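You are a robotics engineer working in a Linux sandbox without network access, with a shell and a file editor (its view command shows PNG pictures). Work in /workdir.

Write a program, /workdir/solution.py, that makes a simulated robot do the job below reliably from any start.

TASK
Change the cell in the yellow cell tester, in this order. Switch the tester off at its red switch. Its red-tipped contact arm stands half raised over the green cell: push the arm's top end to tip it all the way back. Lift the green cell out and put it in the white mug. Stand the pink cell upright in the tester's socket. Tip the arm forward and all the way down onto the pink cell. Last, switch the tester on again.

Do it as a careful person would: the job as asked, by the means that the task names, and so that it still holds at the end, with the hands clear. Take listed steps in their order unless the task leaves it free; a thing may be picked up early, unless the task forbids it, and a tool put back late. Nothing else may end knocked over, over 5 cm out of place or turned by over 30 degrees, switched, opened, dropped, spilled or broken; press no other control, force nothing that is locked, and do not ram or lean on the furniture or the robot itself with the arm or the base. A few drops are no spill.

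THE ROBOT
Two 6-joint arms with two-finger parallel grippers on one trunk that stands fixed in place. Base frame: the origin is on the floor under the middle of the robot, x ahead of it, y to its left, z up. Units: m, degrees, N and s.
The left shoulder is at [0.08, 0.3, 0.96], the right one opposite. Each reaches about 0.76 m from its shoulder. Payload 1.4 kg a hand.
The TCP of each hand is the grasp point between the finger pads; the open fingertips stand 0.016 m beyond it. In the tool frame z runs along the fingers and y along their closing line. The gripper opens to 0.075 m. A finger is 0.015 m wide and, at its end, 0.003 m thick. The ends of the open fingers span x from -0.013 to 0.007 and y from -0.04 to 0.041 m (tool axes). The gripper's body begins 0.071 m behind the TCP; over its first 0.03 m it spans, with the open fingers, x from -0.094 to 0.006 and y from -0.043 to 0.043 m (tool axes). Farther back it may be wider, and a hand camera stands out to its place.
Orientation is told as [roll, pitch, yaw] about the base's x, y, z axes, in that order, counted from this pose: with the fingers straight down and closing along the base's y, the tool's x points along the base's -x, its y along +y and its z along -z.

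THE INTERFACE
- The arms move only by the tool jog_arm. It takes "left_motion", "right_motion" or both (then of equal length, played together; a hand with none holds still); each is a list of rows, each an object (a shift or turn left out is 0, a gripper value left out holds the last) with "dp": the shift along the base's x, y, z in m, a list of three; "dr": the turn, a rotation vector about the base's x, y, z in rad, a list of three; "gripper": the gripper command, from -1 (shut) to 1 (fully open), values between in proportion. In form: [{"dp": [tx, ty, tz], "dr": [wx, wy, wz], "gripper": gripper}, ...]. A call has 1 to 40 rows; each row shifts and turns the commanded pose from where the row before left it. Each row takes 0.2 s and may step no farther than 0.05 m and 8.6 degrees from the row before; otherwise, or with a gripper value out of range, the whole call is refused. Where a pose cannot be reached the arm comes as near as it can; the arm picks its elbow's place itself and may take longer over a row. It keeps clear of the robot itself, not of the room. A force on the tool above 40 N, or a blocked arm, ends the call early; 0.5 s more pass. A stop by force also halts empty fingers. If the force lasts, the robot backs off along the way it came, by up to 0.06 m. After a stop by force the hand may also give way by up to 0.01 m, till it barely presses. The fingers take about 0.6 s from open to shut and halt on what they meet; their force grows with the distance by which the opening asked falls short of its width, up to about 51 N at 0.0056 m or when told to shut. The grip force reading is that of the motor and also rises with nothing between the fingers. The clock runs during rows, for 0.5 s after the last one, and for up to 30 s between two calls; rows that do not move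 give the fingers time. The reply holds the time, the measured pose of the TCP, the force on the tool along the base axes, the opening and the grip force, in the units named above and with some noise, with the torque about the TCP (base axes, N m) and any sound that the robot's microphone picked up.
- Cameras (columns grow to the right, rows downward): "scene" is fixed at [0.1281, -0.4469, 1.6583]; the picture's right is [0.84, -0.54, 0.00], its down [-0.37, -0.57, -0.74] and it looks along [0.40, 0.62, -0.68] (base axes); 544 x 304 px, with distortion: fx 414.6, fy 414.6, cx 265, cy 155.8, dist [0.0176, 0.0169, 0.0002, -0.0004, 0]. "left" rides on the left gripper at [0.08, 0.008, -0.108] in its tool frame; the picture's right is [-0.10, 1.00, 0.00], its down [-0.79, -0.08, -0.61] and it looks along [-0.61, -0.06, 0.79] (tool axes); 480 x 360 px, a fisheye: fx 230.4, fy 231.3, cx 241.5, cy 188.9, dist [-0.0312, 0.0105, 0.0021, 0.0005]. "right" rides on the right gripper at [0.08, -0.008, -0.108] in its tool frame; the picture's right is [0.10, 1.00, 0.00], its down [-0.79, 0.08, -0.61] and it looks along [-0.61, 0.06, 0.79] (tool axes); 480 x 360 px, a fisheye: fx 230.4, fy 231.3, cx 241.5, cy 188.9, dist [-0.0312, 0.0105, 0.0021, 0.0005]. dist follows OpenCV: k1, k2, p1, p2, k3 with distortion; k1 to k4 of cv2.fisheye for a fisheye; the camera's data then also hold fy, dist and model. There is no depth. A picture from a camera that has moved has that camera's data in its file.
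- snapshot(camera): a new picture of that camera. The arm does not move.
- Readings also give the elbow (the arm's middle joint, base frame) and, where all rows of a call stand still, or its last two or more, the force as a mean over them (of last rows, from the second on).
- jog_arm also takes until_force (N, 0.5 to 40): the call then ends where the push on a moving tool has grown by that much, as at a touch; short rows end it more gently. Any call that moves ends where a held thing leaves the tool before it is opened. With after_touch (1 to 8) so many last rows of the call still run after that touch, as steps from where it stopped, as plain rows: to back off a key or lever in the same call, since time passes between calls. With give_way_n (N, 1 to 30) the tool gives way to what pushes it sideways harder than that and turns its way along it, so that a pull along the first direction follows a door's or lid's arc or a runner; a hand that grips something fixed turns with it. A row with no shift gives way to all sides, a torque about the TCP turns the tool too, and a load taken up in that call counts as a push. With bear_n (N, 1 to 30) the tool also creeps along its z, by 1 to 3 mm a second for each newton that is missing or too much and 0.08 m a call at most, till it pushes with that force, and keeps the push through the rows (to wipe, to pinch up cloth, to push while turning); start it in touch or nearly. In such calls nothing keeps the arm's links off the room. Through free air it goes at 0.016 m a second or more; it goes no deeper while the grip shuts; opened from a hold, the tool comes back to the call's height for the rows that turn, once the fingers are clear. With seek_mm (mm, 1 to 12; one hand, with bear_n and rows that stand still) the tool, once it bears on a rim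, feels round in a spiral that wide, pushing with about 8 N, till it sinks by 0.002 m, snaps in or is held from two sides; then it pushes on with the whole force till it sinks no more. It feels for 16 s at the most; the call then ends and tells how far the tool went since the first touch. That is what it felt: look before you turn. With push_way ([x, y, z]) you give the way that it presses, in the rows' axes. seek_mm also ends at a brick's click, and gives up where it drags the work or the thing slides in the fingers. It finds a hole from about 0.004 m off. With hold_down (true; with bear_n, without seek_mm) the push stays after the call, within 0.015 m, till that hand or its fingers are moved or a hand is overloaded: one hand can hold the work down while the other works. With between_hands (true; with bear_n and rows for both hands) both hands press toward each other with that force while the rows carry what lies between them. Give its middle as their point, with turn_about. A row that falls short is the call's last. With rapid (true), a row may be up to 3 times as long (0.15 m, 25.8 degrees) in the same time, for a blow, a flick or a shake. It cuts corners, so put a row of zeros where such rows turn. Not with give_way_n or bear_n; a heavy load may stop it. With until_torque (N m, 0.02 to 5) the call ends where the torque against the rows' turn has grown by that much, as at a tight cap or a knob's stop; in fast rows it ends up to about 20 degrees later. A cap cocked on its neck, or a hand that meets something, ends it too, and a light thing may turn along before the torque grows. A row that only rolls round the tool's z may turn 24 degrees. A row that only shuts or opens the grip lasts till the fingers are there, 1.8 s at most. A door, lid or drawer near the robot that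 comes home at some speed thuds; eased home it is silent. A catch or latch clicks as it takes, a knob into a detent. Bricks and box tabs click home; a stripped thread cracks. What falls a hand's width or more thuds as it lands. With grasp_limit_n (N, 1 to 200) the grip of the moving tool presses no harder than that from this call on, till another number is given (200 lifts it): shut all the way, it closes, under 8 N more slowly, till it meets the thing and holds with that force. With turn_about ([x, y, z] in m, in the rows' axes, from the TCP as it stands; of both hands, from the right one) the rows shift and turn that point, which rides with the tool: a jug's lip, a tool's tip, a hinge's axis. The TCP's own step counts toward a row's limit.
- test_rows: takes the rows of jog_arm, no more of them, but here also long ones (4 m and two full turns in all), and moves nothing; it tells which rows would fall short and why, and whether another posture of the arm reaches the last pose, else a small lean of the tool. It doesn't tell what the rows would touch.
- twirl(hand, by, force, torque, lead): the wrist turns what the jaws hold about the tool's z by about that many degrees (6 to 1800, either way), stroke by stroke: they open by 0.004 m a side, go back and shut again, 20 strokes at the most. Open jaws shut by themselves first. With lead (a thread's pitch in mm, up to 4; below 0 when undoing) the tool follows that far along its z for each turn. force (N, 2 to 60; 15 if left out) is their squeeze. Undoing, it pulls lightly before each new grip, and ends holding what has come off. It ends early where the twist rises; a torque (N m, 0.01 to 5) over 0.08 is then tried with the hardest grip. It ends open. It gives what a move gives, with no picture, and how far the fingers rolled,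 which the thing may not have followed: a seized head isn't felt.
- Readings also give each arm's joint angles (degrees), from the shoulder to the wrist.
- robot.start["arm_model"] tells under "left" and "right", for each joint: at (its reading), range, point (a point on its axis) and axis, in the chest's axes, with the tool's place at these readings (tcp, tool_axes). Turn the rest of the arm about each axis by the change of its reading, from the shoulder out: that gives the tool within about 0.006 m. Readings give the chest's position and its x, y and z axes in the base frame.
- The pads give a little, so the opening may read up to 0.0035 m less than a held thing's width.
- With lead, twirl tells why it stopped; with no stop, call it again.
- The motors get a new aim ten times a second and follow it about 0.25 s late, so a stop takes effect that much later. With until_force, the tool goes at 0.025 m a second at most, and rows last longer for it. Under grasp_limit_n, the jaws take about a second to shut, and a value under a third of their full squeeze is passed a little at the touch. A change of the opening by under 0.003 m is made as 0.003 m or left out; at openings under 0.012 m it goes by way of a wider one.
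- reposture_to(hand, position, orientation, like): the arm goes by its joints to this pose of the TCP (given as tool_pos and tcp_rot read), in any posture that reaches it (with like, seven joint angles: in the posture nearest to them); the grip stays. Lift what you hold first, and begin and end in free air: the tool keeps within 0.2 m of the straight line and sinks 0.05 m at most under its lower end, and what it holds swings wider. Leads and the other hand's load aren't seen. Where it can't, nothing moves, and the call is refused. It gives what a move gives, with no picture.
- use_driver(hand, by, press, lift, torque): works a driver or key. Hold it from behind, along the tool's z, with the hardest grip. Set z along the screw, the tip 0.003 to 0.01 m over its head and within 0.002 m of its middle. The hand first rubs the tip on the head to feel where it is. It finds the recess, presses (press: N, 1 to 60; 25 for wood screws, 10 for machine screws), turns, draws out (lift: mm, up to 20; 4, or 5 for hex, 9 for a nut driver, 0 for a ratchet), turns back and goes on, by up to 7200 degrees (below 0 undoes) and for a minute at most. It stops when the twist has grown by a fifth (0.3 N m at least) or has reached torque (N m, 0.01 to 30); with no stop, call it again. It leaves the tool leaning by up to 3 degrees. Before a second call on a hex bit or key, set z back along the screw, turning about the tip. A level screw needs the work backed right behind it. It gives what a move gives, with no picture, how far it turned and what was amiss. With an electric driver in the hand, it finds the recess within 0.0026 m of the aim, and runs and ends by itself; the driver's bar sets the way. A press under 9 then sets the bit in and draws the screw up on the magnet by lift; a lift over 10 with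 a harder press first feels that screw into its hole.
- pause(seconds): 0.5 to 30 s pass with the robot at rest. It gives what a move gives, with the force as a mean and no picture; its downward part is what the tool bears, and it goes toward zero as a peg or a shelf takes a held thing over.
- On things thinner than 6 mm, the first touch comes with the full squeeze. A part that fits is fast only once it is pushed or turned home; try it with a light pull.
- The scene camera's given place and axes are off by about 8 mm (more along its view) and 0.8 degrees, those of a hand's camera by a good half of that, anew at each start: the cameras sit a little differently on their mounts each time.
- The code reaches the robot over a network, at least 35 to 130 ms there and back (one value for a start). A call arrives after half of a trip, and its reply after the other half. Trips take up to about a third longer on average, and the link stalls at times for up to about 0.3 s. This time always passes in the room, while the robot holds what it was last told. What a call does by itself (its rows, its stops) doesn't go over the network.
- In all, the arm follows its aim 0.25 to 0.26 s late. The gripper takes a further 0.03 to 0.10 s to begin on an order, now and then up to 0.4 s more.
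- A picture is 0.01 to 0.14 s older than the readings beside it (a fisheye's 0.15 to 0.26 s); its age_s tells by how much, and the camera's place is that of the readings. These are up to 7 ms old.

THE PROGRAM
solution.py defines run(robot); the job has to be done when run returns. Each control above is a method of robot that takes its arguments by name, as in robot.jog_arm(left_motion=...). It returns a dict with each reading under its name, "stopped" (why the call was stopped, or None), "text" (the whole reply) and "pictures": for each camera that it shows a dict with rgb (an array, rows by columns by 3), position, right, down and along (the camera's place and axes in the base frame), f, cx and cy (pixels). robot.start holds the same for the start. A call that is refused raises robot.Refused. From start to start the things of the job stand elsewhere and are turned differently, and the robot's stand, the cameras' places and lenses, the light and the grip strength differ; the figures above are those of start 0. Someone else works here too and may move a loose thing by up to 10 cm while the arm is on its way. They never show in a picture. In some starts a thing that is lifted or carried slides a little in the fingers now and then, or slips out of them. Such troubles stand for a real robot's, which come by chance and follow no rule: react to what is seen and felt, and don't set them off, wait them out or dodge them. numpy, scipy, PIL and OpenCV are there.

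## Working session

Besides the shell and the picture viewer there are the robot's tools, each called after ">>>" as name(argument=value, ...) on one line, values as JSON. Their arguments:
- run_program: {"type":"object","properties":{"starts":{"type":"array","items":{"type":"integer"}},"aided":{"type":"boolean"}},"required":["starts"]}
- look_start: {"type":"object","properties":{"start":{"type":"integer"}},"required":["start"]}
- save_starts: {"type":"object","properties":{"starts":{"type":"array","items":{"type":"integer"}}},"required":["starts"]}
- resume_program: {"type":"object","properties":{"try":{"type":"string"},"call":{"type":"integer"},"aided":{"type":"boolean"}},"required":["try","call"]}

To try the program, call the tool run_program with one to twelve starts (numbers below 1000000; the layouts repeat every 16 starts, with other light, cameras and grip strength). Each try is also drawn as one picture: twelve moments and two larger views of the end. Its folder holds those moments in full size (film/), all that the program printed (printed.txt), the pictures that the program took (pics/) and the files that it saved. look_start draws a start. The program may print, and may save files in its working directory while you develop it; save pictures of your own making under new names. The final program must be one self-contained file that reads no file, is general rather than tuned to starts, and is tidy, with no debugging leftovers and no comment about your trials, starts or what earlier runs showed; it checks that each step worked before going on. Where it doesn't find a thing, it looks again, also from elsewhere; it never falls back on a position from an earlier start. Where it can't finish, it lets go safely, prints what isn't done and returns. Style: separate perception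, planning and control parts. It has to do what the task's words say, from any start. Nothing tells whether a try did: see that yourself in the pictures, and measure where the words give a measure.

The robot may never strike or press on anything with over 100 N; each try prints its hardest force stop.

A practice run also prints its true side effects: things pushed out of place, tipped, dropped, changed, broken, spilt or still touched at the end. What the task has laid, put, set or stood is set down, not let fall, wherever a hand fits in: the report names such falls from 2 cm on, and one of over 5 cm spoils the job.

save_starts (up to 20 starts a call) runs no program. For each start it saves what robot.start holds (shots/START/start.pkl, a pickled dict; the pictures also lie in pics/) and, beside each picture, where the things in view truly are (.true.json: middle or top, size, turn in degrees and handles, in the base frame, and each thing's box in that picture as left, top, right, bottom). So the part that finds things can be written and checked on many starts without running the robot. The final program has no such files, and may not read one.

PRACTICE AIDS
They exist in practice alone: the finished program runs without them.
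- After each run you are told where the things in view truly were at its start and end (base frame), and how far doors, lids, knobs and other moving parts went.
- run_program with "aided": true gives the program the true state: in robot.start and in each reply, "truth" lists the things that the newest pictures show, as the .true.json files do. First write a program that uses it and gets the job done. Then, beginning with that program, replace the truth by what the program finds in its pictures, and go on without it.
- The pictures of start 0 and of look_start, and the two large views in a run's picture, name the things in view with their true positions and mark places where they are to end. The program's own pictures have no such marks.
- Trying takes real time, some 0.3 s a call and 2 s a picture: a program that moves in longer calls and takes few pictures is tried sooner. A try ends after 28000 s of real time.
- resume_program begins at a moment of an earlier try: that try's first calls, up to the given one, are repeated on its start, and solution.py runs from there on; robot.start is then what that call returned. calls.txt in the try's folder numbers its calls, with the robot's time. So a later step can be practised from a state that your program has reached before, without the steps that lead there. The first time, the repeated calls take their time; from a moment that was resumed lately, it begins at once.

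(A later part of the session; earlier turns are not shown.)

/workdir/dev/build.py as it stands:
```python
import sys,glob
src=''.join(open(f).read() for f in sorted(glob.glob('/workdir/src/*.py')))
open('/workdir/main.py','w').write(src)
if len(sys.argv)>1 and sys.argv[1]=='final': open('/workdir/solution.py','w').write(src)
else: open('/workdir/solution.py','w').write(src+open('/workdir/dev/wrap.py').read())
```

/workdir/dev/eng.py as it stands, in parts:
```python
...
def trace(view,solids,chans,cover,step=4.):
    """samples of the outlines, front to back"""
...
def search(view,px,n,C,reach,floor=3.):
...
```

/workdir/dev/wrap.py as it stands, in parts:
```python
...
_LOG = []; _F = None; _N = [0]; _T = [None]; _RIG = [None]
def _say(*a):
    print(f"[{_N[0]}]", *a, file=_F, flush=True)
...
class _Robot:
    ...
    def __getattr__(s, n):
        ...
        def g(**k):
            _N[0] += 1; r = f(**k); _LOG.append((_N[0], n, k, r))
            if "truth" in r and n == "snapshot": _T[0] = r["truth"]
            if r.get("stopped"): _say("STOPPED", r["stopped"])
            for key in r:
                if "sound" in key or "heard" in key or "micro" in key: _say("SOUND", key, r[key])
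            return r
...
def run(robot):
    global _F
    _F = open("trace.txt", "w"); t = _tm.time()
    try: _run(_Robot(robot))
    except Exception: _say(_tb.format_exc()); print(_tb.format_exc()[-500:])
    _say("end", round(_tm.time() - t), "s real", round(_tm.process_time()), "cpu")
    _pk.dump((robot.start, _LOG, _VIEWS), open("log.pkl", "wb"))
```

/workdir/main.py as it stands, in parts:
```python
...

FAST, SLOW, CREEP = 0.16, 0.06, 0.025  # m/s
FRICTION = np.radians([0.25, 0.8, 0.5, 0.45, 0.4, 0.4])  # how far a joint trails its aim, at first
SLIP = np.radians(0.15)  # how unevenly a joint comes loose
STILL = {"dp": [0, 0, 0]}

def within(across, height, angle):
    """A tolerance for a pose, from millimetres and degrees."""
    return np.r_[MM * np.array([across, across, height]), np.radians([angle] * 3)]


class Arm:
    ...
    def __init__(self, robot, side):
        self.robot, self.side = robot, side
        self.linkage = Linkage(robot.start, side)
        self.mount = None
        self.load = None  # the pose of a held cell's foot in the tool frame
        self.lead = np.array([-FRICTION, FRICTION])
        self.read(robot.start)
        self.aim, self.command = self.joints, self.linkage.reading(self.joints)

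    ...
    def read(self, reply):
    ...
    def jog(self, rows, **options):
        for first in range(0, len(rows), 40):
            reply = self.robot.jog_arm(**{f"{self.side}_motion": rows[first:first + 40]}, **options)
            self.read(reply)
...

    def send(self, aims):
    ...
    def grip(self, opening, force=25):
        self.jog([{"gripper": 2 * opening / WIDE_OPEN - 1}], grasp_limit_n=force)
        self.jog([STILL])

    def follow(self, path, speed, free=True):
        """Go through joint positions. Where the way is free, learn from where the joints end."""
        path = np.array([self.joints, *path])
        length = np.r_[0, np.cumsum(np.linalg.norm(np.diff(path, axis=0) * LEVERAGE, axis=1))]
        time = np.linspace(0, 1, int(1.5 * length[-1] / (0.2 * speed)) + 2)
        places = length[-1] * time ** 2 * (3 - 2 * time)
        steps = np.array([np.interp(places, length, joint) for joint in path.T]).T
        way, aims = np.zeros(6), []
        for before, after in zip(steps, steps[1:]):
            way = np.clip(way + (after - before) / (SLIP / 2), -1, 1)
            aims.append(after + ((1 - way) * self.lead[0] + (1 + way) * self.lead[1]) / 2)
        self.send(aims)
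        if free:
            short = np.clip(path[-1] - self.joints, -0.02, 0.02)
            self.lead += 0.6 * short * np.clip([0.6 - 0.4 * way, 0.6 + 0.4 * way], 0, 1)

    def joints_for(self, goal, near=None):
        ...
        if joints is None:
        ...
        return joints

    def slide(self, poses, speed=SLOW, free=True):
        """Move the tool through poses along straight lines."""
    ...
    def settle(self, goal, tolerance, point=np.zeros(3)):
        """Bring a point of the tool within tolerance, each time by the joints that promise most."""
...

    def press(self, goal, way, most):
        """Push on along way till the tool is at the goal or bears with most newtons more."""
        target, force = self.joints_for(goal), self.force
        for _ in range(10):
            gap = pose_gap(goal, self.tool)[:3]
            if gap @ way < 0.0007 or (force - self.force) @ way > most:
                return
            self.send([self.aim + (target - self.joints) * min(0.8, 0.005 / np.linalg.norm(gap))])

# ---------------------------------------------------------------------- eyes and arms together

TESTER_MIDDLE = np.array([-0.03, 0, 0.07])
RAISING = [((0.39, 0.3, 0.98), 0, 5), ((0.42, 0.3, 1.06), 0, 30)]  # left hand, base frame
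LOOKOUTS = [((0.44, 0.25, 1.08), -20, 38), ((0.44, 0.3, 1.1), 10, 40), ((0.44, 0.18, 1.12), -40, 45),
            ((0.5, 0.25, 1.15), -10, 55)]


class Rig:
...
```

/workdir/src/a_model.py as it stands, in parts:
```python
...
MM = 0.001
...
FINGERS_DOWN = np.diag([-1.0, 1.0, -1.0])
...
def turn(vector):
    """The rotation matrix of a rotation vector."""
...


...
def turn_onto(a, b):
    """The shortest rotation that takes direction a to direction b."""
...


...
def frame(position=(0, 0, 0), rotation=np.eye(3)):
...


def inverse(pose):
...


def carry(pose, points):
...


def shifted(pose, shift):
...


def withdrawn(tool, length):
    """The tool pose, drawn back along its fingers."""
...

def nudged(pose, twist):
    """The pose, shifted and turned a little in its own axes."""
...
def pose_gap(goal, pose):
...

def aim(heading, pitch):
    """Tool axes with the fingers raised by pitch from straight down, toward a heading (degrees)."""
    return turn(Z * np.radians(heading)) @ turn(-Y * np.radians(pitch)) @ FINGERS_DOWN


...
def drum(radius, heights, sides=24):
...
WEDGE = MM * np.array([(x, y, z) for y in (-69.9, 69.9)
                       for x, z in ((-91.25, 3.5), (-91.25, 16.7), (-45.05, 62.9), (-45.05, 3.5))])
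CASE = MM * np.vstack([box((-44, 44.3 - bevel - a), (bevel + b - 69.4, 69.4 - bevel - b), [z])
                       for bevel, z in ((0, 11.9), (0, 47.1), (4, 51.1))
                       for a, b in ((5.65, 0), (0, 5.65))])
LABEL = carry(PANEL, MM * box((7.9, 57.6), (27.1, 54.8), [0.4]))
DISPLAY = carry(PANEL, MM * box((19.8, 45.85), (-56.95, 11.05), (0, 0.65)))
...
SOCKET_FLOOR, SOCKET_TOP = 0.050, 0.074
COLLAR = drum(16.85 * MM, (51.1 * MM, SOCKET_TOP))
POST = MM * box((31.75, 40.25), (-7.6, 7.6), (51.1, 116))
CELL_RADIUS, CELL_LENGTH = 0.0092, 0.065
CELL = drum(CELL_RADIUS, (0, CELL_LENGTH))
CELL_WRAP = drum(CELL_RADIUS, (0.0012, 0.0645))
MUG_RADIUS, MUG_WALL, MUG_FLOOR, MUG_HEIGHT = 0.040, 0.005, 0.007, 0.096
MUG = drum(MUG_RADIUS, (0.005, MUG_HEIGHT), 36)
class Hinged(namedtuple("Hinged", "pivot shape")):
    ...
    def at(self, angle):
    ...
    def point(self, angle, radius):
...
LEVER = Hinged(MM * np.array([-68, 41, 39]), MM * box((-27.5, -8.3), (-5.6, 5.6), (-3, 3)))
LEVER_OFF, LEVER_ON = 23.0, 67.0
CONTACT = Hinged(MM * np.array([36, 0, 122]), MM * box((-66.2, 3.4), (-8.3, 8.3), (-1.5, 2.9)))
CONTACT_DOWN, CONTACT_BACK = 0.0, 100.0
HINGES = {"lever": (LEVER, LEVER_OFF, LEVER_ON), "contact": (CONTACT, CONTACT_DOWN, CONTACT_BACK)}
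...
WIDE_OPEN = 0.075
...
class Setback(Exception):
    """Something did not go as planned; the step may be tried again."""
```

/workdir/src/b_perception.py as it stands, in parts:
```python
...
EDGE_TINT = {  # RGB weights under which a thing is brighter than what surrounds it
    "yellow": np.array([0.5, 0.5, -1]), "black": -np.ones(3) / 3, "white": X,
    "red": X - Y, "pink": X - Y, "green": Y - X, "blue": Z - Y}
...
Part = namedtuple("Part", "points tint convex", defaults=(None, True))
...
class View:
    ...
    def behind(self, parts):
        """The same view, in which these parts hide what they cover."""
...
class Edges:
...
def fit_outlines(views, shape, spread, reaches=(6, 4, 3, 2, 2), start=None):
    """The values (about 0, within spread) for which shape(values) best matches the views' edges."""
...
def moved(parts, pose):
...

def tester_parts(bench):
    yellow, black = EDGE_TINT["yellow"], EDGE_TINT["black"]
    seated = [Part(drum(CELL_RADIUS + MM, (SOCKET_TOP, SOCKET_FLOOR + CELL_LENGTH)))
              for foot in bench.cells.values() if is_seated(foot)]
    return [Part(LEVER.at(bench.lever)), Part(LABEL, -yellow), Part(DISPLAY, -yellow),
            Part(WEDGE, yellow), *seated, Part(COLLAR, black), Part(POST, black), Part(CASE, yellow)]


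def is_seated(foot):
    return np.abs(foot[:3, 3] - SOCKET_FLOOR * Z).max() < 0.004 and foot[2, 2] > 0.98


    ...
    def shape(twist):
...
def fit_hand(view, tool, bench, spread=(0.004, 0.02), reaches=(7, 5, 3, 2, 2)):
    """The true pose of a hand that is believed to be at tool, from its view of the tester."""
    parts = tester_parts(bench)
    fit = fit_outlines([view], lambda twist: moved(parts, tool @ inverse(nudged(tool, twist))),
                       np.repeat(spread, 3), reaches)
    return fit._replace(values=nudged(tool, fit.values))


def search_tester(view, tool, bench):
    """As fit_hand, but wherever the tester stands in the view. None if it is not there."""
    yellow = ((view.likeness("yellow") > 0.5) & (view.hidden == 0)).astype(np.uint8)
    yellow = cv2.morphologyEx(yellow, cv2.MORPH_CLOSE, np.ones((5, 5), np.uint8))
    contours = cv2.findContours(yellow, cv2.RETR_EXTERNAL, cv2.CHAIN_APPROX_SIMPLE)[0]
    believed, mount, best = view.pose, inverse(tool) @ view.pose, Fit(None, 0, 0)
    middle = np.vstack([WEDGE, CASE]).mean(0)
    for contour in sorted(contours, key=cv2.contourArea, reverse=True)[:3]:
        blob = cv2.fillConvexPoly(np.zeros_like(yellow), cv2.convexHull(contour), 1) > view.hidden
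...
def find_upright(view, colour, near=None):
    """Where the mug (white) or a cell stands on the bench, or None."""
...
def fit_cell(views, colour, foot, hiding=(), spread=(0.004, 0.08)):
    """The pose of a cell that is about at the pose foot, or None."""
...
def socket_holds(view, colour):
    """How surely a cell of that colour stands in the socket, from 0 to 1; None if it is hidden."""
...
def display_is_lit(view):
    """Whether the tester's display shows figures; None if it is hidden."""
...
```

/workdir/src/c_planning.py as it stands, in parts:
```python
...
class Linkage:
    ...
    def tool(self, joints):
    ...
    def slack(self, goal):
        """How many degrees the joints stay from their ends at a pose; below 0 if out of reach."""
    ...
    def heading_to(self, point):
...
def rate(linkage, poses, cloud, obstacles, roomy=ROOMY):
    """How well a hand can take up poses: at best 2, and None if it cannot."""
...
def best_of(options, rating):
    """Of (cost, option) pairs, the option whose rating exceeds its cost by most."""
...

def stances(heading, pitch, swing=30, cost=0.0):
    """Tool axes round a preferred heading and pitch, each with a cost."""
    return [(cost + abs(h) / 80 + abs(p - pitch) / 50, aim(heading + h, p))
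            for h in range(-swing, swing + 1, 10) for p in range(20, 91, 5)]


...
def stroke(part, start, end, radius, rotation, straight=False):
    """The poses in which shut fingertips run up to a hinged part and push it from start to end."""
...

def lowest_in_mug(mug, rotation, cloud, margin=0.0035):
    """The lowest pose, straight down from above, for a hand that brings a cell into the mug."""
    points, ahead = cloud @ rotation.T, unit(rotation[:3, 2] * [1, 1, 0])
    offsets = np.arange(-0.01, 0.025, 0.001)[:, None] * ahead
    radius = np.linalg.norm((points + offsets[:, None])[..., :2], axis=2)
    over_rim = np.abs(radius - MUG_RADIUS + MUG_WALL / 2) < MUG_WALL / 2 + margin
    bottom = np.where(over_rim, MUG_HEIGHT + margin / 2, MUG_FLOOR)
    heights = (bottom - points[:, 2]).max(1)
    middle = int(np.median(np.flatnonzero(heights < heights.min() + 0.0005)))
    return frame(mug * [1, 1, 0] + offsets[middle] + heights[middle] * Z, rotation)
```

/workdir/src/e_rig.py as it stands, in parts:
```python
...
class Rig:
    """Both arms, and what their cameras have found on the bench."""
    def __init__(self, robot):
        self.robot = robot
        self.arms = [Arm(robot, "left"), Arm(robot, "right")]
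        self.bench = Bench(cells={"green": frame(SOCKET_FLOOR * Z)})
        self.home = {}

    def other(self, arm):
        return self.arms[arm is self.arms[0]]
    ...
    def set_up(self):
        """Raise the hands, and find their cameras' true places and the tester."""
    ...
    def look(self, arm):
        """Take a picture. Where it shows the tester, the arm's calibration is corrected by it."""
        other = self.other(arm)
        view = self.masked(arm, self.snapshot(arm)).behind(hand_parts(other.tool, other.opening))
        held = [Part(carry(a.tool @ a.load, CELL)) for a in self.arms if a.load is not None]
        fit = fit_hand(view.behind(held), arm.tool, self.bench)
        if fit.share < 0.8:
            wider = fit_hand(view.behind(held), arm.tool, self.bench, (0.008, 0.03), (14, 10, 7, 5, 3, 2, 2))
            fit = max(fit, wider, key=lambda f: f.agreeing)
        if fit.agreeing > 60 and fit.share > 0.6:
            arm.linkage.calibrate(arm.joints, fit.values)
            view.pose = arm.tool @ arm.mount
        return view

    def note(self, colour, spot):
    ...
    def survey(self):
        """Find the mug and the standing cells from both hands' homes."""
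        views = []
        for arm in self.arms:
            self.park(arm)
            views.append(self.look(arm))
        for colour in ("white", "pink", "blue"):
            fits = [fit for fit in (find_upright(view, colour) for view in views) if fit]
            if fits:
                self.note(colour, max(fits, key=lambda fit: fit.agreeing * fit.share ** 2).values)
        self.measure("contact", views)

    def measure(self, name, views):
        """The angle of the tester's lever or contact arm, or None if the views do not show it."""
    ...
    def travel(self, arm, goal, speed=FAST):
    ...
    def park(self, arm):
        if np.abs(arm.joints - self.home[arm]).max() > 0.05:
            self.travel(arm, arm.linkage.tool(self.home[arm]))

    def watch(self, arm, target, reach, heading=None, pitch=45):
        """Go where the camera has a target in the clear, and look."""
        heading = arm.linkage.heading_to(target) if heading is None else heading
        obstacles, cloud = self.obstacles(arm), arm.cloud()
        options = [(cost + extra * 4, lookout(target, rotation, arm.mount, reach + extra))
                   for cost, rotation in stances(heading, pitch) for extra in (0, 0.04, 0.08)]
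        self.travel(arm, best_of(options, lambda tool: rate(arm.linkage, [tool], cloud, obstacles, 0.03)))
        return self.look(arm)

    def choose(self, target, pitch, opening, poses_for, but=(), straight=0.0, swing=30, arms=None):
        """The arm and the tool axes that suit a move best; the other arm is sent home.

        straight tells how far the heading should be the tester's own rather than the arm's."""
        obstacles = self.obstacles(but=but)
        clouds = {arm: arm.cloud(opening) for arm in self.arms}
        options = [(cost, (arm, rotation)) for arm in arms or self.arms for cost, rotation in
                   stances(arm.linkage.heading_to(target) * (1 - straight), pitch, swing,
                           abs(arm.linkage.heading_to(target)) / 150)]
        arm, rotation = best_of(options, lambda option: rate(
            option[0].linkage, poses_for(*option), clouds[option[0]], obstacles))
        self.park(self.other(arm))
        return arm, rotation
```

View /workdir/my/m.png

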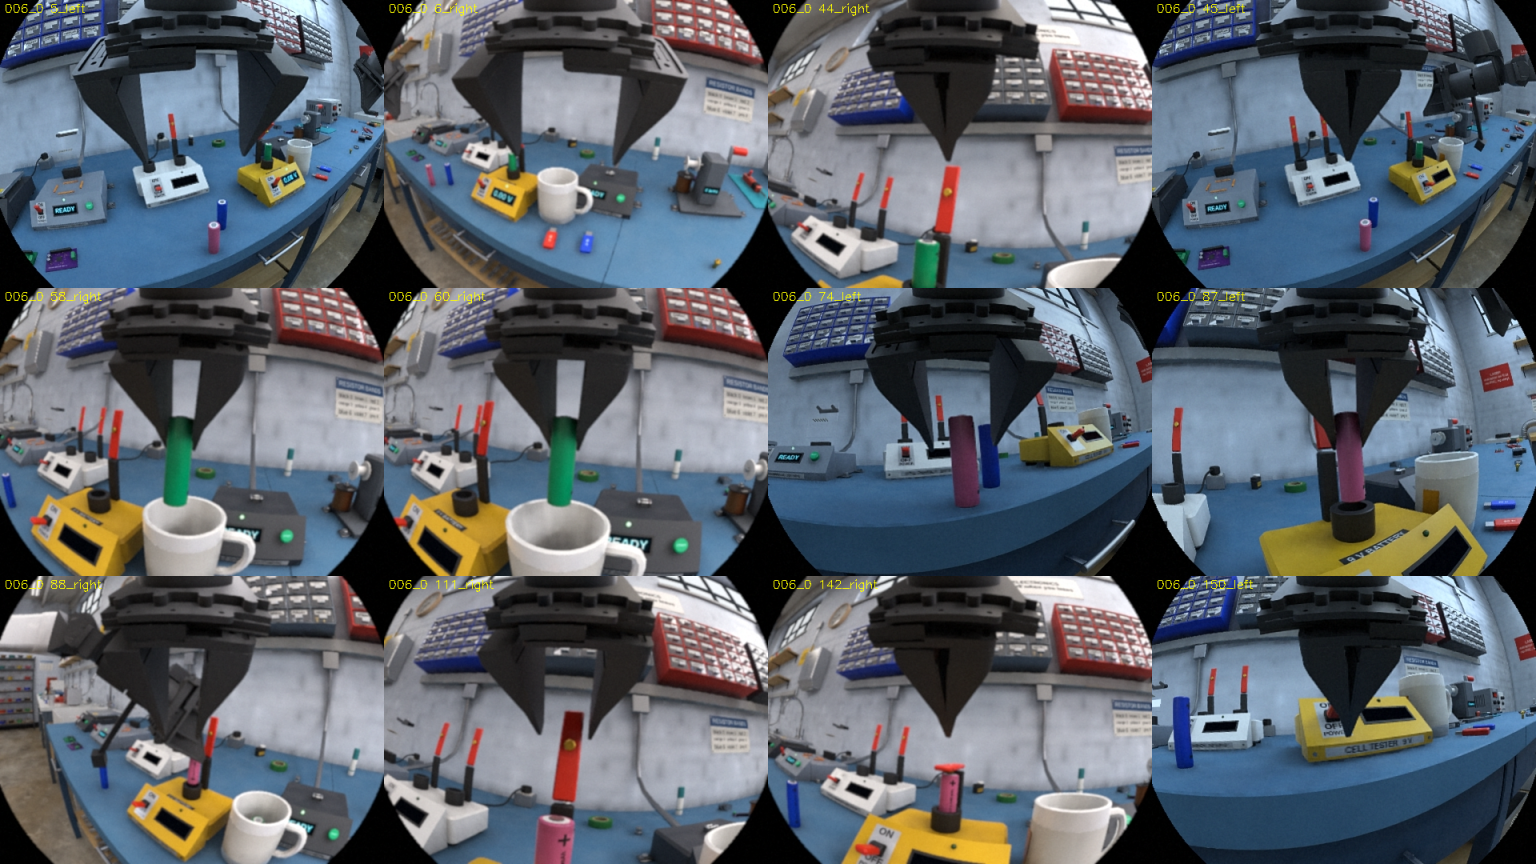

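```bash
cd /workdir; cat > dev/ed.py <<'E'
def sub(name,*pairs):
    p=__import__('glob').glob(f'/workdir/src/{name}*.py')[0]; s=open(p).read()
    for a,b in zip(pairs[::2],pairs[1::2]):
        assert s.count(a)==1,(s.count(a),a)
        s=s.replace(a,b)
    open(p,'w').write(s)
def cut(name,start,end,new):
    p=__import__('glob').glob(f'/workdir/src/{name}*.py')[0]; s=open(p).read()
    assert s.count(start)==1,(s.count(start),start)
    i=s.index(start); j=len(s) if end is None else s.index(end,i+1)
    open(p,'w').write(s[:i]+new+s[j:])
E
python3 - <<'E'
import sys; sys.path.insert(0,'/workdir/dev'); from ed import *
sub('a_','''def aim(heading, pitch):
    """Tool axes with the fingers raised by pitch from straight down, toward a heading (degrees)."""
    return turn(Z * np.radians(heading)) @ turn(-Y * np.radians(pitch)) @ FINGERS_DOWN
''','''def aim(heading, pitch, roll=0):
    """Tool axes with the fingers raised by pitch from straight down, toward a heading (degrees)."""
    return (turn(Z * np.radians(heading)) @ turn(-Y * np.radians(pitch)) @ FINGERS_DOWN
            @ turn(Z * np.radians(roll)))


def headed(rotation, heading):
    """Tool axes, swung about the vertical to a heading."""
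    return turn(Z * (np.radians(heading) - np.arctan2(rotation[1, 2], rotation[0, 2]))) @ rotation
''','0.040, 0.005, 0.007, 0.096','0.040, 0.005, 0.005, 0.096')
cut('b_','def tester_parts(','def is_seated','''def tester_parts(bench, contact):
    yellow, black = EDGE_TINT["yellow"], EDGE_TINT["black"]
    seated = [Part(drum(CELL_RADIUS, (SOCKET_TOP, SOCKET_FLOOR + CELL_LENGTH)), EDGE_TINT[colour])
              for colour, foot in bench.cells.items() if is_seated(foot)]
    return [Part(LEVER.at(bench.lever)), Part(LABEL, -yellow), Part(DISPLAY, -yellow),
            Part(WEDGE, yellow), Part(CONTACT.at(contact), EDGE_TINT["red"]), *seated,
            Part(COLLAR, black), Part(POST, black), Part(CASE, yellow)]


''')
cut('b_','    parts = tester_parts(bench)\n','def search_tester','''    def shape(values):
        return moved(tester_parts(bench, bench.contact + values[6]),
                     tool @ inverse(nudged(tool, values[:6])))

    fit = fit_outlines([view], shape, np.r_[np.repeat(spread, 3), 2.0], reaches)
    return fit._replace(values=nudged(tool, fit.values[:6]))


''')
sub('c_','''def stances(heading, pitch, swing=30, cost=0.0):''','''def stances(heading, pitch, swing=30, cost=0.0, roll=0):''','aim(heading + h, p))','aim(heading + h, p, roll))','margin=0.0035','margin=0.0025')
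sub('d_','0.16, 0.06, 0.025','0.2, 0.08, 0.035',
'''SLIP = np.radians(0.15)  # how unevenly a joint comes loose
''','''SLIP = np.radians([0.4, 0.15, 0.15, 0.15, 0.15, 0.15])  # how unsure a small step of a joint is
REVERSAL = np.radians(0.08)
''','(SLIP / 2)','REVERSAL',
'''        self.jog([{"gripper": 2 * opening / WIDE_OPEN - 1}], grasp_limit_n=force)
        self.jog([STILL])
''','''        if abs(opening - self.opening) > 0.0015:
            self.jog([{"gripper": 2 * opening / WIDE_OPEN - 1}] + [STILL] * (1 if force > 8 else 6),
                     grasp_limit_n=force)
''')
cut('d_','    def press(',None,'''    def press(self, goal, way, most):
        """Push on along way till the tool is at the goal, stalls there or bears most newtons more."""
        target, force, before = self.joints_for(goal), self.force, np.inf
        for _ in range(8):
            gap = pose_gap(goal, self.tool)[:3]
            short = gap @ way
            if short < 0.0015 or before - 0.0003 < short < 0.004 or (force - self.force) @ way > most:
                return
            before = short
            self.send([self.aim + (target - self.joints) * min(0.8, 0.005 / np.linalg.norm(gap))])

    def rise(self):
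        """Get out from among things, upward as far as the arm reaches."""
        for shift in (0.07 * Z, 0.04 * Z - 0.02 * X, -0.03 * X):
            if self.linkage.slack(shifted(self.tool, shift)) > 0:
                return self.slide([shifted(self.tool, shift)], free=False)
''')
sub('e_','if fit.agreeing > 60 and fit.share > 0.6:','if fit.share > 0.6 and fit.agreeing * fit.share ** 2 > 30:',
'''        for colour in ("white", "pink", "blue"):
''','''        for colour in ("white", "pink", "blue"):
            if colour in self.settled or any(arm.holds == colour for arm in self.arms):
                continue
''','''        self.home = {}
''','''        self.home = {}
        self.settled = set()  # the things that have been put where they belong
''','''swing=30, arms=None):''','''swing=30, arms=None, roll=0):''','''/ 150)]''','''/ 150, roll)]''',
'''    def watch(self''','''    def is_home(self, arm):
        return np.abs(arm.joints - self.home[arm]).max() < 0.05

    def regroup(self):
        """Take both hands out of the work and look at the bench afresh."""
        for arm in self.arms:
            if not self.is_home(arm):
                if arm.holds is None and 0.004 < arm.opening < 0.03:
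                    arm.grip(arm.opening + 0.006)
                arm.rise()
        self.survey()

    def align(self, arm, goal_in, tolerance, point=np.zeros(3)):
        """Look and correct in turns, till a view shows the hand at the goal that it gives."""
        for _ in range(4):
            goal = goal_in(self.look(arm))
            gap = pose_gap(goal @ frame(point), arm.tool @ frame(point))
            if np.abs(gap / tolerance).max() < 1:
                break
            arm.settle(goal, 0.7 * tolerance, point)
        return goal

    def watch(self''','''        if np.abs(arm.joints - self.home[arm]).max() > 0.05:''','''        if not self.is_home(arm):''')
sub('d_','''        self.load = None  # the pose of a held cell's foot in the tool frame
''','''        self.holds, self.load = None, None  # a held cell's colour, and its foot in the tool frame
''')
E
cat > src/f_task.py <<'E'

# ------------------------------------------------------------------------------------ the job

STANDOFF = 0.045
GRASP_OPENING, GRASP_DEPTH = 0.046, {"green": 0.009, "pink": 0.013}
TRIES = 4


def push(rig, name, end, radius, pitch, force, roll=0):
    """Push the lever or the contact arm to an angle with the shut fingertips; gives the arm."""
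    part = HINGES[name][0]

    def plan(rotation):
        return stroke(part, getattr(rig.bench, name), end, radius, rotation, straight=name == "lever")

    def poses_for(_, rotation):
        poses = plan(rotation)[0]
        return [withdrawn(poses[0], STANDOFF), poses[0], poses[-1]]

    arm, rotation = rig.choose(part.pivot, pitch, 0, poses_for, [name], straight=0.5, swing=10, roll=roll)
    arm.grip(0)
    rig.travel(arm, poses_for(arm, rotation)[0])
    view = rig.look(arm)
    if name == "contact":
        rig.measure(name, [view])
    (ready, *poses), way = plan(rotation)
    arm.slide([ready])
    rig.align(arm, lambda _: ready, within(2.5, 2.5, 4))
    arm.slide(poses, CREEP, free=False)
    arm.press(shifted(poses[-1], way * MM), way, force)
    setattr(rig.bench, name, end)
    off = shifted(arm.tool, -0.006 * way)
    arm.slide([off, withdrawn(off, STANDOFF)])
    return arm


def views_of(rig, arm, target):
    """Ever more views of a part of the tester, starting with the hands where they are."""
    other = rig.other(arm)
    views = [rig.look(arm), rig.look(other)]
    yield views
    rig.park(arm)
    views = [rig.watch(other, target, 0.26, other.linkage.heading_to(target) * 1.5)]
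    yield views
    rig.park(other)
    yield views + [rig.watch(arm, target, 0.26, arm.linkage.heading_to(target) * 1.5)]


def check_contact(rig, arm, low, high):
    for views in views_of(rig, arm, CONTACT.pivot):
        angle = rig.measure("contact", views)
        if angle is not None and low <= angle <= high:
            return
    raise Setback("the contact arm has not gone far enough")


def set_switch(rig, on):
    rig.bench.lever = LEVER_OFF if on else LEVER_ON
    if on:
        arm = push(rig, "lever", LEVER_ON, 0.018, 55, 8, roll=-90)
    else:
        arm = push(rig, "lever", LEVER_OFF, 0.018, 45, 8)
    for views in views_of(rig, arm, LEVER.pivot):
        rig.measure("lever", views)
        if {display_is_lit(view) for view in views} - {None} == {on}:
            return
    raise Setback("the display does not show the switch's new state")


def tip_contact_back(rig):
    check_contact(rig, push(rig, "contact", CONTACT_BACK, 0.056, 75, 3), CONTACT_BACK - 3, 180)


def grasp_pose(rig, colour, rotation):
    return frame(carry(rig.bench.cells[colour], (CELL_LENGTH - GRASP_DEPTH[colour]) * Z), rotation)


def check_hold(arm):
    if not 1.4 * CELL_RADIUS < arm.opening < 2.3 * CELL_RADIUS:
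        arm.holds = arm.load = None
        raise Setback("the cell is not in the hand")


def take_cell(rig, arm, colour, rotation, lift):
    """Grasp a standing cell by its top and lift it."""
    def grasp_in(view):
        if not is_seated(rig.bench.cells[colour]):
            fit = find_upright(view, colour, rig.bench.cells[colour][:3, 3] * [1, 1, 0])
            if fit is None:
                raise Setback(f"the {colour} cell is not where it was")
            rig.note(colour, fit.values)
        return grasp_pose(rig, colour, rotation)

    arm.grip(GRASP_OPENING)
    rig.travel(arm, withdrawn(grasp_pose(rig, colour, rotation), STANDOFF))
    arm.slide([grasp_in(rig.look(arm))])
    rig.align(arm, grasp_in, within(1.5, 2, 2))
    arm.grip(0)
    check_hold(arm)
    arm.holds, arm.load = colour, inverse(arm.tool) @ rig.bench.cells.pop(colour)
    arm.slide([shifted(arm.tool, lift * Z)], CREEP)
    check_hold(arm)


def measure_load(arm, views):
    """See how the cell sits in the hand."""
    check_hold(arm)
    foot = fit_cell(views, arm.holds, arm.tool @ arm.load)
    if foot is None:
        raise Setback(f"the {arm.holds} cell is not seen in the hand")
    arm.load = inverse(arm.tool) @ foot


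def release(arm, opening):
    arm.grip(opening)
    arm.holds = arm.load = None


def lift_green(rig):
    def poses_for(_, rotation):
        grasp = grasp_pose(rig, "green", rotation)
        return [withdrawn(grasp, STANDOFF), grasp, shifted(grasp, 0.045 * Z)]

    arm = min(rig.arms, key=lambda a: abs(a.linkage.heading_to(rig.bench.mug)))
    _, rotation = rig.choose(np.zeros(3), 50, GRASP_OPENING, poses_for, ["green"], arms=[arm])
    take_cell(rig, arm, "green", rotation, 0.045)
    return arm


def put_in_mug(rig, arm):
    measure_load(arm, [rig.look(arm)])
    opening = 2 * CELL_RADIUS + 0.0035
    cloud = arm.cloud(opening)

    def lowest(rotation):
        return lowest_in_mug(rig.bench.mug, rotation, arm.cloud(opening))

    def above(rotation, gap):
        rotation = rotation @ turn(-Y * np.radians(10))
        cell = carry(arm.load, CELL) @ rotation.T
        return frame(rig.bench.mug * [1, 1, 0] - cell.mean(0) * [1, 1, 0]
                     + Z * (MUG_HEIGHT + gap - cell[:, 2].min()), rotation)

    def above_in(view):
        measure_load(arm, [view])
        fit = find_upright(view.behind([Part(carry(arm.tool @ arm.load, CELL))]), "white",
                           rig.bench.mug * [1, 1, 0])
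        if fit is None:
            raise Setback("the mug is not where it was")
        rig.note("white", fit.values)
        return above(rotation, 0.012)

    obstacles = rig.obstacles(arm, but=["mug"])
    options = [(cost + 80 * carry(lowest_in_mug(rig.bench.mug, r, cloud) @ arm.load, CELL)[:, 2].min(), r)
               for cost, r in stances(arm.linkage.heading_to(rig.bench.mug), 40, 20)]
    rotation = best_of(options, lambda r: rate(arm.linkage, [lowest(r), above(r, 0.025)], cloud,
                                               obstacles, 0.006))
    rig.travel(arm, shifted(above(rotation, 0.025), -0.03 * X))
    arm.slide([above_in(rig.look(arm))])
    rig.align(arm, above_in, within(3, 6, 3))
    goal = lowest(rotation)
    arm.slide([shifted(goal, 0.015 * Z)])
    arm.settle(shifted(goal, 0.015 * Z), within(1.2, 5, 2))
    arm.slide([goal], CREEP, free=False)
    arm.press(goal, -Z, 2)
    check_hold(arm)
    release(arm, opening)
    rig.settled.add("green")
    arm.slide([shifted(arm.tool, 0.02 * Z), shifted(frame(goal[:3, 3], rotation @ turn(-Y * 0.17)), 0.06 * Z)])


def holder(rig, colour):
    return next((arm for arm in rig.arms if arm.holds == colour), None)


def move_green(rig):
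    put_in_mug(rig, holder(rig, "green") or lift_green(rig))


def over_socket(load, rotation, height):
    """The tool pose, about as rotation, that holds a cell upright with its foot at a height."""
    rotation = turn_onto(rotation @ load[:3, 2], Z) @ rotation
    return frame(height * Z - rotation @ load[:3, 3], rotation)


def lift_pink(rig):
    def poses_for(arm, rotation):
        grasp = grasp_pose(rig, "pink", rotation)
        seated = frame(Z * (SOCKET_FLOOR + CELL_LENGTH - GRASP_DEPTH["pink"]),
                       headed(rotation, arm.linkage.heading_to(np.zeros(3))))
        return [withdrawn(grasp, STANDOFF), grasp, seated, shifted(seated, 0.05 * Z)]

    spot = rig.bench.cells["pink"][:3, 3]
    arm, rotation = rig.choose(spot, 55, GRASP_OPENING, poses_for, ["pink", "collar"], swing=60)
    take_cell(rig, arm, "pink", rotation, 0.03)
    return arm


def seat_pink(rig, arm):
    other, rotation = rig.other(arm), headed(arm.tool[:3, :3], arm.linkage.heading_to(np.zeros(3)))

    def hover_in(view):
        measure_load(arm, [view, rig.look(other)])
        return over_socket(arm.load, rotation, SOCKET_TOP + 0.005)

    rig.travel(arm, over_socket(arm.load, rotation, SOCKET_TOP + 0.025))
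    rig.watch(other, SOCKET_TOP * Z, 0.28, other.linkage.heading_to(np.zeros(3)) * 1.5)
    arm.slide([hover_in(rig.look(arm))], CREEP)
    rig.align(arm, hover_in, within(0.8, 3, 2), arm.load[:3, 3])
    seated = over_socket(arm.load, rotation, SOCKET_FLOOR - 0.001)
    arm.slide([seated], CREEP, free=False)
    arm.press(seated, -Z, 3)
    rig.look(arm)
    check_hold(arm)
    if (arm.tool @ arm.load)[2, 3] > SOCKET_FLOOR + 0.008:
        raise Setback("the pink cell has not gone into the socket")
    release(arm, GRASP_OPENING)
    rig.bench.cells["pink"] = frame(SOCKET_FLOOR * Z)
    rig.settled.add("pink")
    arm.slide([withdrawn(arm.tool, STANDOFF)])
    if (socket_holds(rig.look(arm), "pink") or 0) < 0.5:
        raise Setback("the pink cell is not seen in the socket")


def move_pink(rig):
    seat_pink(rig, holder(rig, "pink") or lift_pink(rig))


def draw_contact_forward(rig):
    """Pinch the contact arm lightly near its end and lead it forward along its arc."""
    def arc(rotation):
        return [frame(CONTACT.point(angle, 0.056) - 0.005 * rotation[:, 2], rotation)
                for angle in np.linspace(rig.bench.contact, 35, 8)]

    def poses_for(_, rotation):
        poses = arc(rotation)
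        return [withdrawn(poses[0], STANDOFF), poses[0], poses[-1]]

    arm, rotation = rig.choose(CONTACT.pivot, 70, 0.036, poses_for, ["contact"], straight=1, swing=0)
    poses = arc(rotation)
    arm.grip(0.036)
    rig.travel(arm, withdrawn(poses[0], STANDOFF))
    rig.look(arm)
    arm.slide(poses[:1])
    rig.align(arm, lambda _: poses[0], within(2, 3, 3))
    arm.grip(0, force=5)
    arm.slide(poses[1:], CREEP, free=False)
    arm.slide([arm.tool], free=False)
    arm.grip(0.036)
    reach = carry(arm.tool, 0.005 * Z) - CONTACT.pivot
    rig.bench.contact = np.degrees(np.arctan2(reach[2], -reach[0]))
    arm.slide([withdrawn(arm.tool, STANDOFF)])
    check_contact(rig, arm, -90, 62)


def lower_contact(rig):
    if rig.bench.contact > 62:
        draw_contact_forward(rig)
    check_contact(rig, push(rig, "contact", CONTACT_DOWN, 0.05, 65, 4), -90, CONTACT_DOWN + 2.5)


STEPS = [("switch the tester off", lambda rig: set_switch(rig, False)),
         ("tip the contact arm back", tip_contact_back),
         ("put the green cell in the mug", move_green),
         ("stand the pink cell in the socket", move_pink),
         ("lower the contact arm onto the pink cell", lower_contact),
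         ("switch the tester on", lambda rig: set_switch(rig, True))]


def attempt(rig, step):
    for _ in range(TRIES - 1):
        try:
            return step(rig)
        except Setback:
            rig.regroup()
    return step(rig)


def run(robot):
    rig = Rig(robot)
    rig.set_up()
    rig.survey()
    for name, step in STEPS:
        attempt(rig, step)
    for arm in rig.arms:
        rig.park(arm)
E
python3 - <<'E'
p='/workdir/dev/wrap.py'; s=open(p).read()
s=s.replace('''_N[0] += 1; r = f(**k); _LOG.append((_N[0], n, k, r))''','''_N[0] += 1; t0 = _tm.time(); r = f(**k); r["real"] = _tm.time() - t0; _LOG.append((_N[0], n, k, r))''')
s=s.replace('''_say("end", round''','''_say("end", _tm.strftime("%H:%M:%S"), round''')
open(p,'w').write(s)
E
cat > dev/summ.py <<'E'
import sys,glob,re
for d in sorted(sum([glob.glob(f'/workdir/runs/{a}*') for a in sys.argv[1:]],[])):
    try: L=open(d+'/trace.txt').read().splitlines()
    except Exception: print(d,'no trace'); continue
    looks=[l for l in L if ' look ' in l]; sh=[float(l.split()[4]) for l in looks]
    print('##',d.split('/')[-1],L[-1],'looks',len(looks),'minshare',min(sh,default=0),'|',looks[-1].split('|')[1] if looks else '')
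    for l in L:
        if re.search('SETBACK|STOPPED|Error|thud|hook|Not done',l): print('   ',l[:200])
E
python3 dev/build.py && python3 -c "import solution"
```

```text
(no output)
```

>>> run_program(starts=[1,2,10,7], aided=true)

```text
start 1: the program ran to its end; ended at 237 s after 123 calls; force stops 0; side effects: none; picture: runs/007_start1/film.png
truly, at the start (base frame, m): cell tester power switch middle [0.556, 0.011, 0.914], turned to 44.0 degrees (shut 0.0, open 44.0); cell tester contact arm middle [0.644, -0.03, 1.004], turned to 44.9 degrees (shut 0.0, open 100.0); lithium cell middle [0.63, -0.03, 0.943], turned 0.0 degrees; blank mug middle [0.615, -0.178, 0.907], turned 0.0 degrees; lithium cell middle [0.598, 0.102, 0.893], turned 88.0 degrees; cell tester socket top [0.63, -0.03, 0.91], turned -90.0 degrees; memory stick middle [0.556, -0.249, 0.864], turned -80.0 degrees; memory stick middle [0.537, -0.185, 0.864], turned -74.0 degrees; lithium cell middle [0.55, 0.16, 0.893], turned 0.0 degrees; brass nozzle middle [0.54, -0.5, 0.869], turned 0.0 degrees; unprogrammed circuit board middle [0.56, 0.48, 0.866], turned -83.0 degrees; file dock start button middle [0.674, -0.284, 0.9], slid to -0.0 (shut 0.0, open 0.004); cell charger power switch middle [0.687, 0.244, 0.905], turned to -0.0 degrees (shut 0.0, open 44.0); programming jig start button middle [0.679, 0.41, 0.9], slid to -0.0 (shut 0.0, open 0.004); pasted circuit board middle [0.56, 0.58, 0.866], turned -90.0 degrees; ball bearing middle [0.54, -0.6, 0.865], turned 0.0 degrees
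truly, at the end (base frame, m): cell tester power switch middle [0.556, 0.011, 0.914], turned to 44.0 degrees (shut 0.0, open 44.0); cell tester contact arm middle [0.635, -0.03, 0.982], turned to 0.3 degrees (shut 0.0, open 100.0); blank mug middle [0.615, -0.178, 0.907], turned -1.0 degrees; lithium cell middle [0.629, -0.031, 0.943], turned 79.0 degrees; cell tester socket top [0.63, -0.03, 0.91], turned -90.0 degrees; lithium cell middle [0.55, 0.16, 0.893], turned 0.0 degrees; memory stick middle [0.556, -0.249, 0.864], turned -80.0 degrees; memory stick middle [0.537, -0.185, 0.864], turned -74.0 degrees; file dock start button middle [0.674, -0.284, 0.9], slid to -0.0 (shut 0.0, open 0.004); cell charger power switch middle [0.687, 0.244, 0.905], turned to -0.0 degrees (shut 0.0, open 44.0); cell tester middle [0.607, -0.03, 0.918], turned -90.0 degrees; brass nozzle middle [0.54, -0.5, 0.869], turned 0.0 degrees; unprogrammed circuit board middle [0.56, 0.48, 0.866], turned -83.0 degrees; cell charger middle [0.757, 0.2, 0.918], turned -90.0 degrees; cell charger left contact arm middle [0.828, 0.245, 1.014], turned to 100.0 degrees (shut 0.0, open 100.0); cell charger right contact arm middle [0.828, 0.155, 1.014], turned to 100.0 degrees (shut 0.0, open 100.0)
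truly, parts that move: cell tester power switch turns from 0 (shut) to 44 (open) degrees: 44 at the start, -0 to 44 on the way, 44 at the end; cell tester contact arm turns from 0 (shut) to 100 (open) degrees: 44.9 at the start, 0.1 to 100 on the way, 0.3 at the end; file dock start button slides from 0 (shut) to 4 (open) mm: -0 at the start, -0 to -0 on the way, -0 at the end; cell charger power switch turns from 0 (shut) to 44 (open) degrees: -0 at the start, -0 to -0 on the way, -0 at the end; programming jig start button slides from 0 (shut) to 4 (open) mm: -0 at the start, -0 to -0 on the way, -0 at the end; electronics bench second drawer slides from 0 (shut) to 340 (open) mm: 0 at the start, 0 to 0 on the way, 0 at the end; cell charger right contact arm turns from 0 (shut) to 100 (open) degrees: 100 at the start, 100 to 100 on the way, 100 at the end; cell charger left contact arm turns from 0 (shut) to 100 (open) degrees: 100 at the start, 100 to 100 on the way, 100 at the end

start 2: the program ran to its end; ended at 244 s after 128 calls; force stops 0; side effects: none; picture: runs/007_start2/film.png
truly, at the start (base frame, m): cell tester power switch middle [0.556, 0.011, 0.914], turned to 44.0 degrees (shut 0.0, open 44.0); cell tester contact arm middle [0.644, -0.03, 1.004], turned to 44.9 degrees (shut 0.0, open 100.0); lithium cell middle [0.63, -0.03, 0.943], turned 0.0 degrees; blank mug middle [0.615, -0.178, 0.907], turned 0.0 degrees; lithium cell middle [0.507, 0.056, 0.893], turned -45.0 degrees; cell tester socket top [0.63, -0.03, 0.91], turned -90.0 degrees; memory stick middle [0.556, -0.249, 0.864], turned -80.0 degrees; memory stick middle [0.537, -0.185, 0.864], turned -74.0 degrees; lithium cell middle [0.55, 0.16, 0.893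], turned 0.0 degrees; unprogrammed circuit board middle [0.56, 0.48, 0.866], turned -83.0 degrees; brass nozzle middle [0.54, -0.5, 0.869], turned 0.0 degrees; cell charger power switch middle [0.687, 0.244, 0.905], turned to -0.0 degrees (shut 0.0, open 44.0); programming jig start button middle [0.679, 0.41, 0.9], slid to -0.0 (shut 0.0, open 0.004); pasted circuit board middle [0.56, 0.58, 0.866], turned -90.0 degrees; ball bearing middle [0.54, -0.6, 0.865], turned 0.0 degrees; cell tester middle [0.607, -0.03, 0.918], turned -90.0 degrees
truly, at the end (base frame, m): cell tester power switch middle [0.551, 0.009, 0.914], turned to 44.0 degrees (shut 0.0, open 44.0); cell tester contact arm middle [0.632, -0.028, 0.982], turned to 0.3 degrees (shut 0.0, open 100.0); blank mug middle [0.615, -0.178, 0.907], turned -1.0 degrees; lithium cell middle [0.629, -0.029, 0.943], turned -56.0 degrees; cell tester socket top [0.627, -0.028, 0.91], turned -87.0 degrees; lithium cell middle [0.55, 0.16, 0.893], turned 0.0 degrees; memory stick middle [0.537, -0.185, 0.864], turned -74.0 degrees; memory stick middle [0.556, -0.249, 0.864], turned -80.0 degrees; file dock start button middle [0.674, -0.284, 0.9], slid to -0.0 (shut 0.0, open 0.004); cell charger power switch middle [0.687, 0.244, 0.905], turned to -0.0 degrees (shut 0.0, open 44.0); programming jig start button middle [0.679, 0.41, 0.9], slid to -0.0 (shut 0.0, open 0.004); cell tester middle [0.604, -0.029, 0.918], turned -87.0 degrees; unprogrammed circuit board middle [0.56, 0.48, 0.866], turned -83.0 degrees; brass nozzle middle [0.54, -0.5, 0.869], turned 0.0 degrees; cell charger middle [0.757, 0.2, 0.918], turned -90.0 degrees; cell charger left contact arm middle [0.828, 0.245, 1.014], turned to 100.0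 degrees (shut 0.0, open 100.0)
truly, parts that move: cell tester power switch turns from 0 (shut) to 44 (open) degrees: 44 at the start, 0 to 44 on the way, 44 at the end; cell tester contact arm turns from 0 (shut) to 100 (open) degrees: 44.9 at the start, 0.3 to 100 on the way, 0.3 at the end; cell charger power switch turns from 0 (shut) to 44 (open) degrees: -0 at the start, -0 to -0 on the way, -0 at the end; programming jig start button slides from 0 (shut) to 4 (open) mm: -0 at the start, -0 to -0 on the way, -0 at the end; cell charger left contact arm turns from 0 (shut) to 100 (open) degrees: 100 at the start, 100 to 100 on the way, 100 at the end; file dock start button slides from 0 (shut) to 4 (open) mm: -0 at the start, -0 to -0 on the way, -0 at the end; electronics bench second drawer slides from 0 (shut) to 340 (open) mm: 0 at the start, 0 to 0 on the way, 0 at the end; cell charger right contact arm turns from 0 (shut) to 100 (open) degrees: 100 at the start, 100 to 100 on the way, 100 at the end

start 10: the program ran to its end; ended at 96 s after 50 calls; force stops 0; side effects: cell is still touched; picture: runs/007_start10/film.png
truly, at the start (base frame, m): cell tester power switch middle [0.606, 0.111, 0.914], turned to 44.0 degrees (shut 0.0, open 44.0); cell tester contact arm middle [0.694, 0.07, 1.004], turned to 44.9 degrees (shut 0.0, open 100.0); lithium cell middle [0.68, 0.07, 0.943], turned 0.0 degrees; blank mug middle [0.665, -0.078, 0.907], turned 0.0 degrees; lithium cell middle [0.575, 0.345, 0.893], turned -86.0 degrees; cell tester socket top [0.68, 0.07, 0.91], turned -90.0 degrees; lithium cell middle [0.6, 0.26, 0.893], turned 0.0 degrees; brass nozzle middle [0.59, -0.4, 0.869], turned 0.0 degrees; memory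 stick middle [0.606, -0.149, 0.864], turned -80.0 degrees; ball bearing middle [0.59, -0.5, 0.865], turned 0.0 degrees; memory stick middle [0.587, -0.085, 0.864], turned -74.0 degrees; cell charger power switch middle [0.737, 0.344, 0.905], turned to -0.0 degrees (shut 0.0, open 44.0); file dock start button middle [0.724, -0.184, 0.9], slid to -0.0 (shut 0.0, open 0.004); cell tester middle [0.657, 0.07, 0.918], turned -90.0 degrees; unprogrammed circuit board middle [0.61, 0.58, 0.866], turned -83.0 degrees; electronics bench second drawer middle [0.692, 0.12, 0.746], slid to 0.0 (shut 0.0, open 0.34)
truly, at the end (base frame, m): cell tester power switch middle [0.597, 0.111, 0.905], turned to -0.0 degrees (shut 0.0, open 44.0); cell tester contact arm middle [0.721, 0.07, 1.013], turned to 100.0 degrees (shut 0.0, open 100.0); lithium cell middle [0.431, -0.253, 1.075], turned 6.0 degrees; blank mug middle [0.665, -0.078, 0.907], turned 0.0 degrees; lithium cell middle [0.575, 0.345, 0.893], turned -86.0 degrees; cell tester socket top [0.68, 0.07, 0.91], turned -90.0 degrees; lithium cell middle [0.6, 0.26, 0.893], turned 0.0 degrees; memory stick middle [0.606, -0.149, 0.864], turned -80.0 degrees; brass nozzle middle [0.59, -0.4, 0.869], turned 0.0 degrees; memory stick middle [0.587, -0.085, 0.864], turned -74.0 degrees; file dock start button middle [0.724, -0.184, 0.9], slid to -0.0 (shut 0.0, open 0.004); cell tester middle [0.657, 0.07, 0.918], turned -90.0 degrees; ball bearing middle [0.59, -0.5, 0.865], turned 0.0 degrees; cell charger power switch middle [0.737, 0.344, 0.905], turned to -0.0 degrees (shut 0.0, open 44.0); coil winder bobbin middle [0.83, -0.356, 0.97], turned to -0.0 degrees (shut 0.0, open 360.0); cell charger middle [0.807, 0.3,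 0.918], turned -90.0 degrees
truly, parts that move: cell tester power switch turns from 0 (shut) to 44 (open) degrees: 44 at the start, 0 to 44 on the way, -0 at the end; cell tester contact arm turns from 0 (shut) to 100 (open) degrees: 44.9 at the start, 44.7 to 100 on the way, 100 at the end; cell charger power switch turns from 0 (shut) to 44 (open) degrees: -0 at the start, -0 to -0 on the way, -0 at the end; file dock start button slides from 0 (shut) to 4 (open) mm: -0 at the start, -0 to -0 on the way, -0 at the end; electronics bench second drawer slides from 0 (shut) to 340 (open) mm: 0 at the start, 0 to 0 on the way, 0 at the end; electronics bench third drawer slides from 0 (shut) to 340 (open) mm: 0 at the start, 0 to 0 on the way, 0 at the end; coil winder bobbin turns from 0 (shut) to 360 (open) degrees: -0 at the start, -0 to -0 on the way, -0 at the end; programming jig start button slides from 0 (shut) to 4 (open) mm: -0 at the start, -0 to -0 on the way, -0 at the end
                     ~~~~^^^^^
  File "solution.py", line 1216, in move_green
    put_in_mug(rig, holder(rig, "green") or lift_green(rig))
    ~~~~~~~~~~^^^^^^^^^^^^^^^^^^^^^^^^^^^^^^^^^^^^^^^^^^^^^^
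  File "solution.py", line 1170, in put_in_mug
    measure_load(arm, [rig.look(arm)])
    ~~~~~~~~~~~~^^^^^^^^^^^^^^^^^^^^^^
  File "solution.py", line 1149, in measure_load
    raise Setback(f"the {arm.holds} cell is not seen in the hand")
<run_path>.Setback: the green cell is not seen in the hand

start 7: the program ran to its end; ended at 319 s after 170 calls; force stops 0; side effects: none; picture: runs/007_start7/film.png
truly, at the start (base frame, m): cell tester power switch middle [0.556, 0.061, 0.914], turned to 44.0 degrees (shut 0.0, open 44.0); cell tester contact arm middle [0.644, 0.02, 1.004], turned to 44.9 degrees (shut 0.0, open 100.0); lithium cell middle [0.63, 0.02, 0.943], turned 0.0 degrees; blank mug middle [0.615, -0.128, 0.907], turned 0.0 degrees; lithium cell middle [0.578, 0.143, 0.893], turned 174.0 degrees; cell tester socket top [0.63, 0.02, 0.91], turned -90.0 degrees; lithium cell middle [0.55, 0.21, 0.893], turned 0.0 degrees; memory stick middle [0.556, -0.199, 0.864], turned -80.0 degrees; memory stick middle [0.537, -0.135, 0.864], turned -74.0 degrees; unprogrammed circuit board middle [0.56, 0.53, 0.866], turned -83.0 degrees; cell charger power switch middle [0.687, 0.294, 0.905], turned to -0.0 degrees (shut 0.0, open 44.0); ball bearing middle [0.54, -0.55, 0.865], turned 0.0 degrees; programming jig start button middle [0.679, 0.46, 0.9], slid to -0.0 (shut 0.0, open 0.004); cell tester middle [0.607, 0.02, 0.918], turned -90.0 degrees; electronics bench second drawer middle [0.642, 0.07, 0.746], slid to 0.0 (shut 0.0, open 0.34); pasted circuit board middle [0.56, 0.63, 0.866], turned -90.0 degrees
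truly, at the end (base frame, m): cell tester power switch middle [0.557, 0.061, 0.914], turned to 44.0 degrees (shut 0.0, open 44.0); cell tester contact arm middle [0.636, 0.02, 0.982], turned to 0.3 degrees (shut 0.0, open 100.0); lithium cell middle [0.625, -0.102, 0.897], turned 9.0 degrees; blank mug middle [0.611, -0.123, 0.907], turned -9.0 degrees; lithium cell middle [0.632, 0.019, 0.943], turned 164.0 degrees; cell tester socket top [0.631, 0.02, 0.91], turned -90.0 degrees; lithium cell middle [0.55, 0.21, 0.893], turned 0.0 degrees; memory stick middle [0.556, -0.199, 0.864], turned -80.0 degrees; memory stick middle [0.537, -0.135, 0.864], turned -74.0 degrees; file dock start button middle [0.674, -0.234, 0.9], slid to -0.0 (shut 0.0, open 0.004); cell charger power switch middle [0.687, 0.294, 0.905], turned to -0.0 degrees (shut 0.0, open 44.0); brass nozzle middle [0.54, -0.45, 0.869], turned 0.0 degrees; cell tester middle [0.608, 0.02, 0.918], turned -90.0 degrees; programming jig start button middle [0.679, 0.46, 0.9], slid to -0.0 (shut 0.0, open 0.004); unprogrammed circuit board middle [0.56, 0.53, 0.866], turned -83.0 degrees; cell charger middle [0.757, 0.25, 0.918], turned -90.0 degrees
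truly, parts that move: cell tester power switch turns from 0 (shut) to 44 (open) degrees: 44 at the start, -0 to 44 on the way, 44 at the end; cell tester contact arm turns from 0 (shut) to 100 (open) degrees: 44.9 at the start, 0.1 to 100 on the way, 0.3 at the end; cell charger power switch turns from 0 (shut) to 44 (open) degrees: -0 at the start, -0 to -0 on the way, -0 at the end; programming jig start button slides from 0 (shut) to 4 (open) mm: -0 at the start, -0 to -0 on the way, -0 at the end; electronics bench second drawer slides from 0 (shut) to 340 (open) mm: 0 at the start, 0 to 0 on the way, 0 at the end; electronics bench third drawer slides from 0 (shut) to 340 (open) mm: 0 at the start, 0 to 0 on the way, 0 at the end; cell charger left contact arm turns from 0 (shut) to 100 (open) degrees: 100 at the start, 100 to 100 on the way, 100 at the end; file dock start button slides from 0 (shut) to 4 (open) mm: -0 at the start, -0 to -0 on the way, -0 at the end
```

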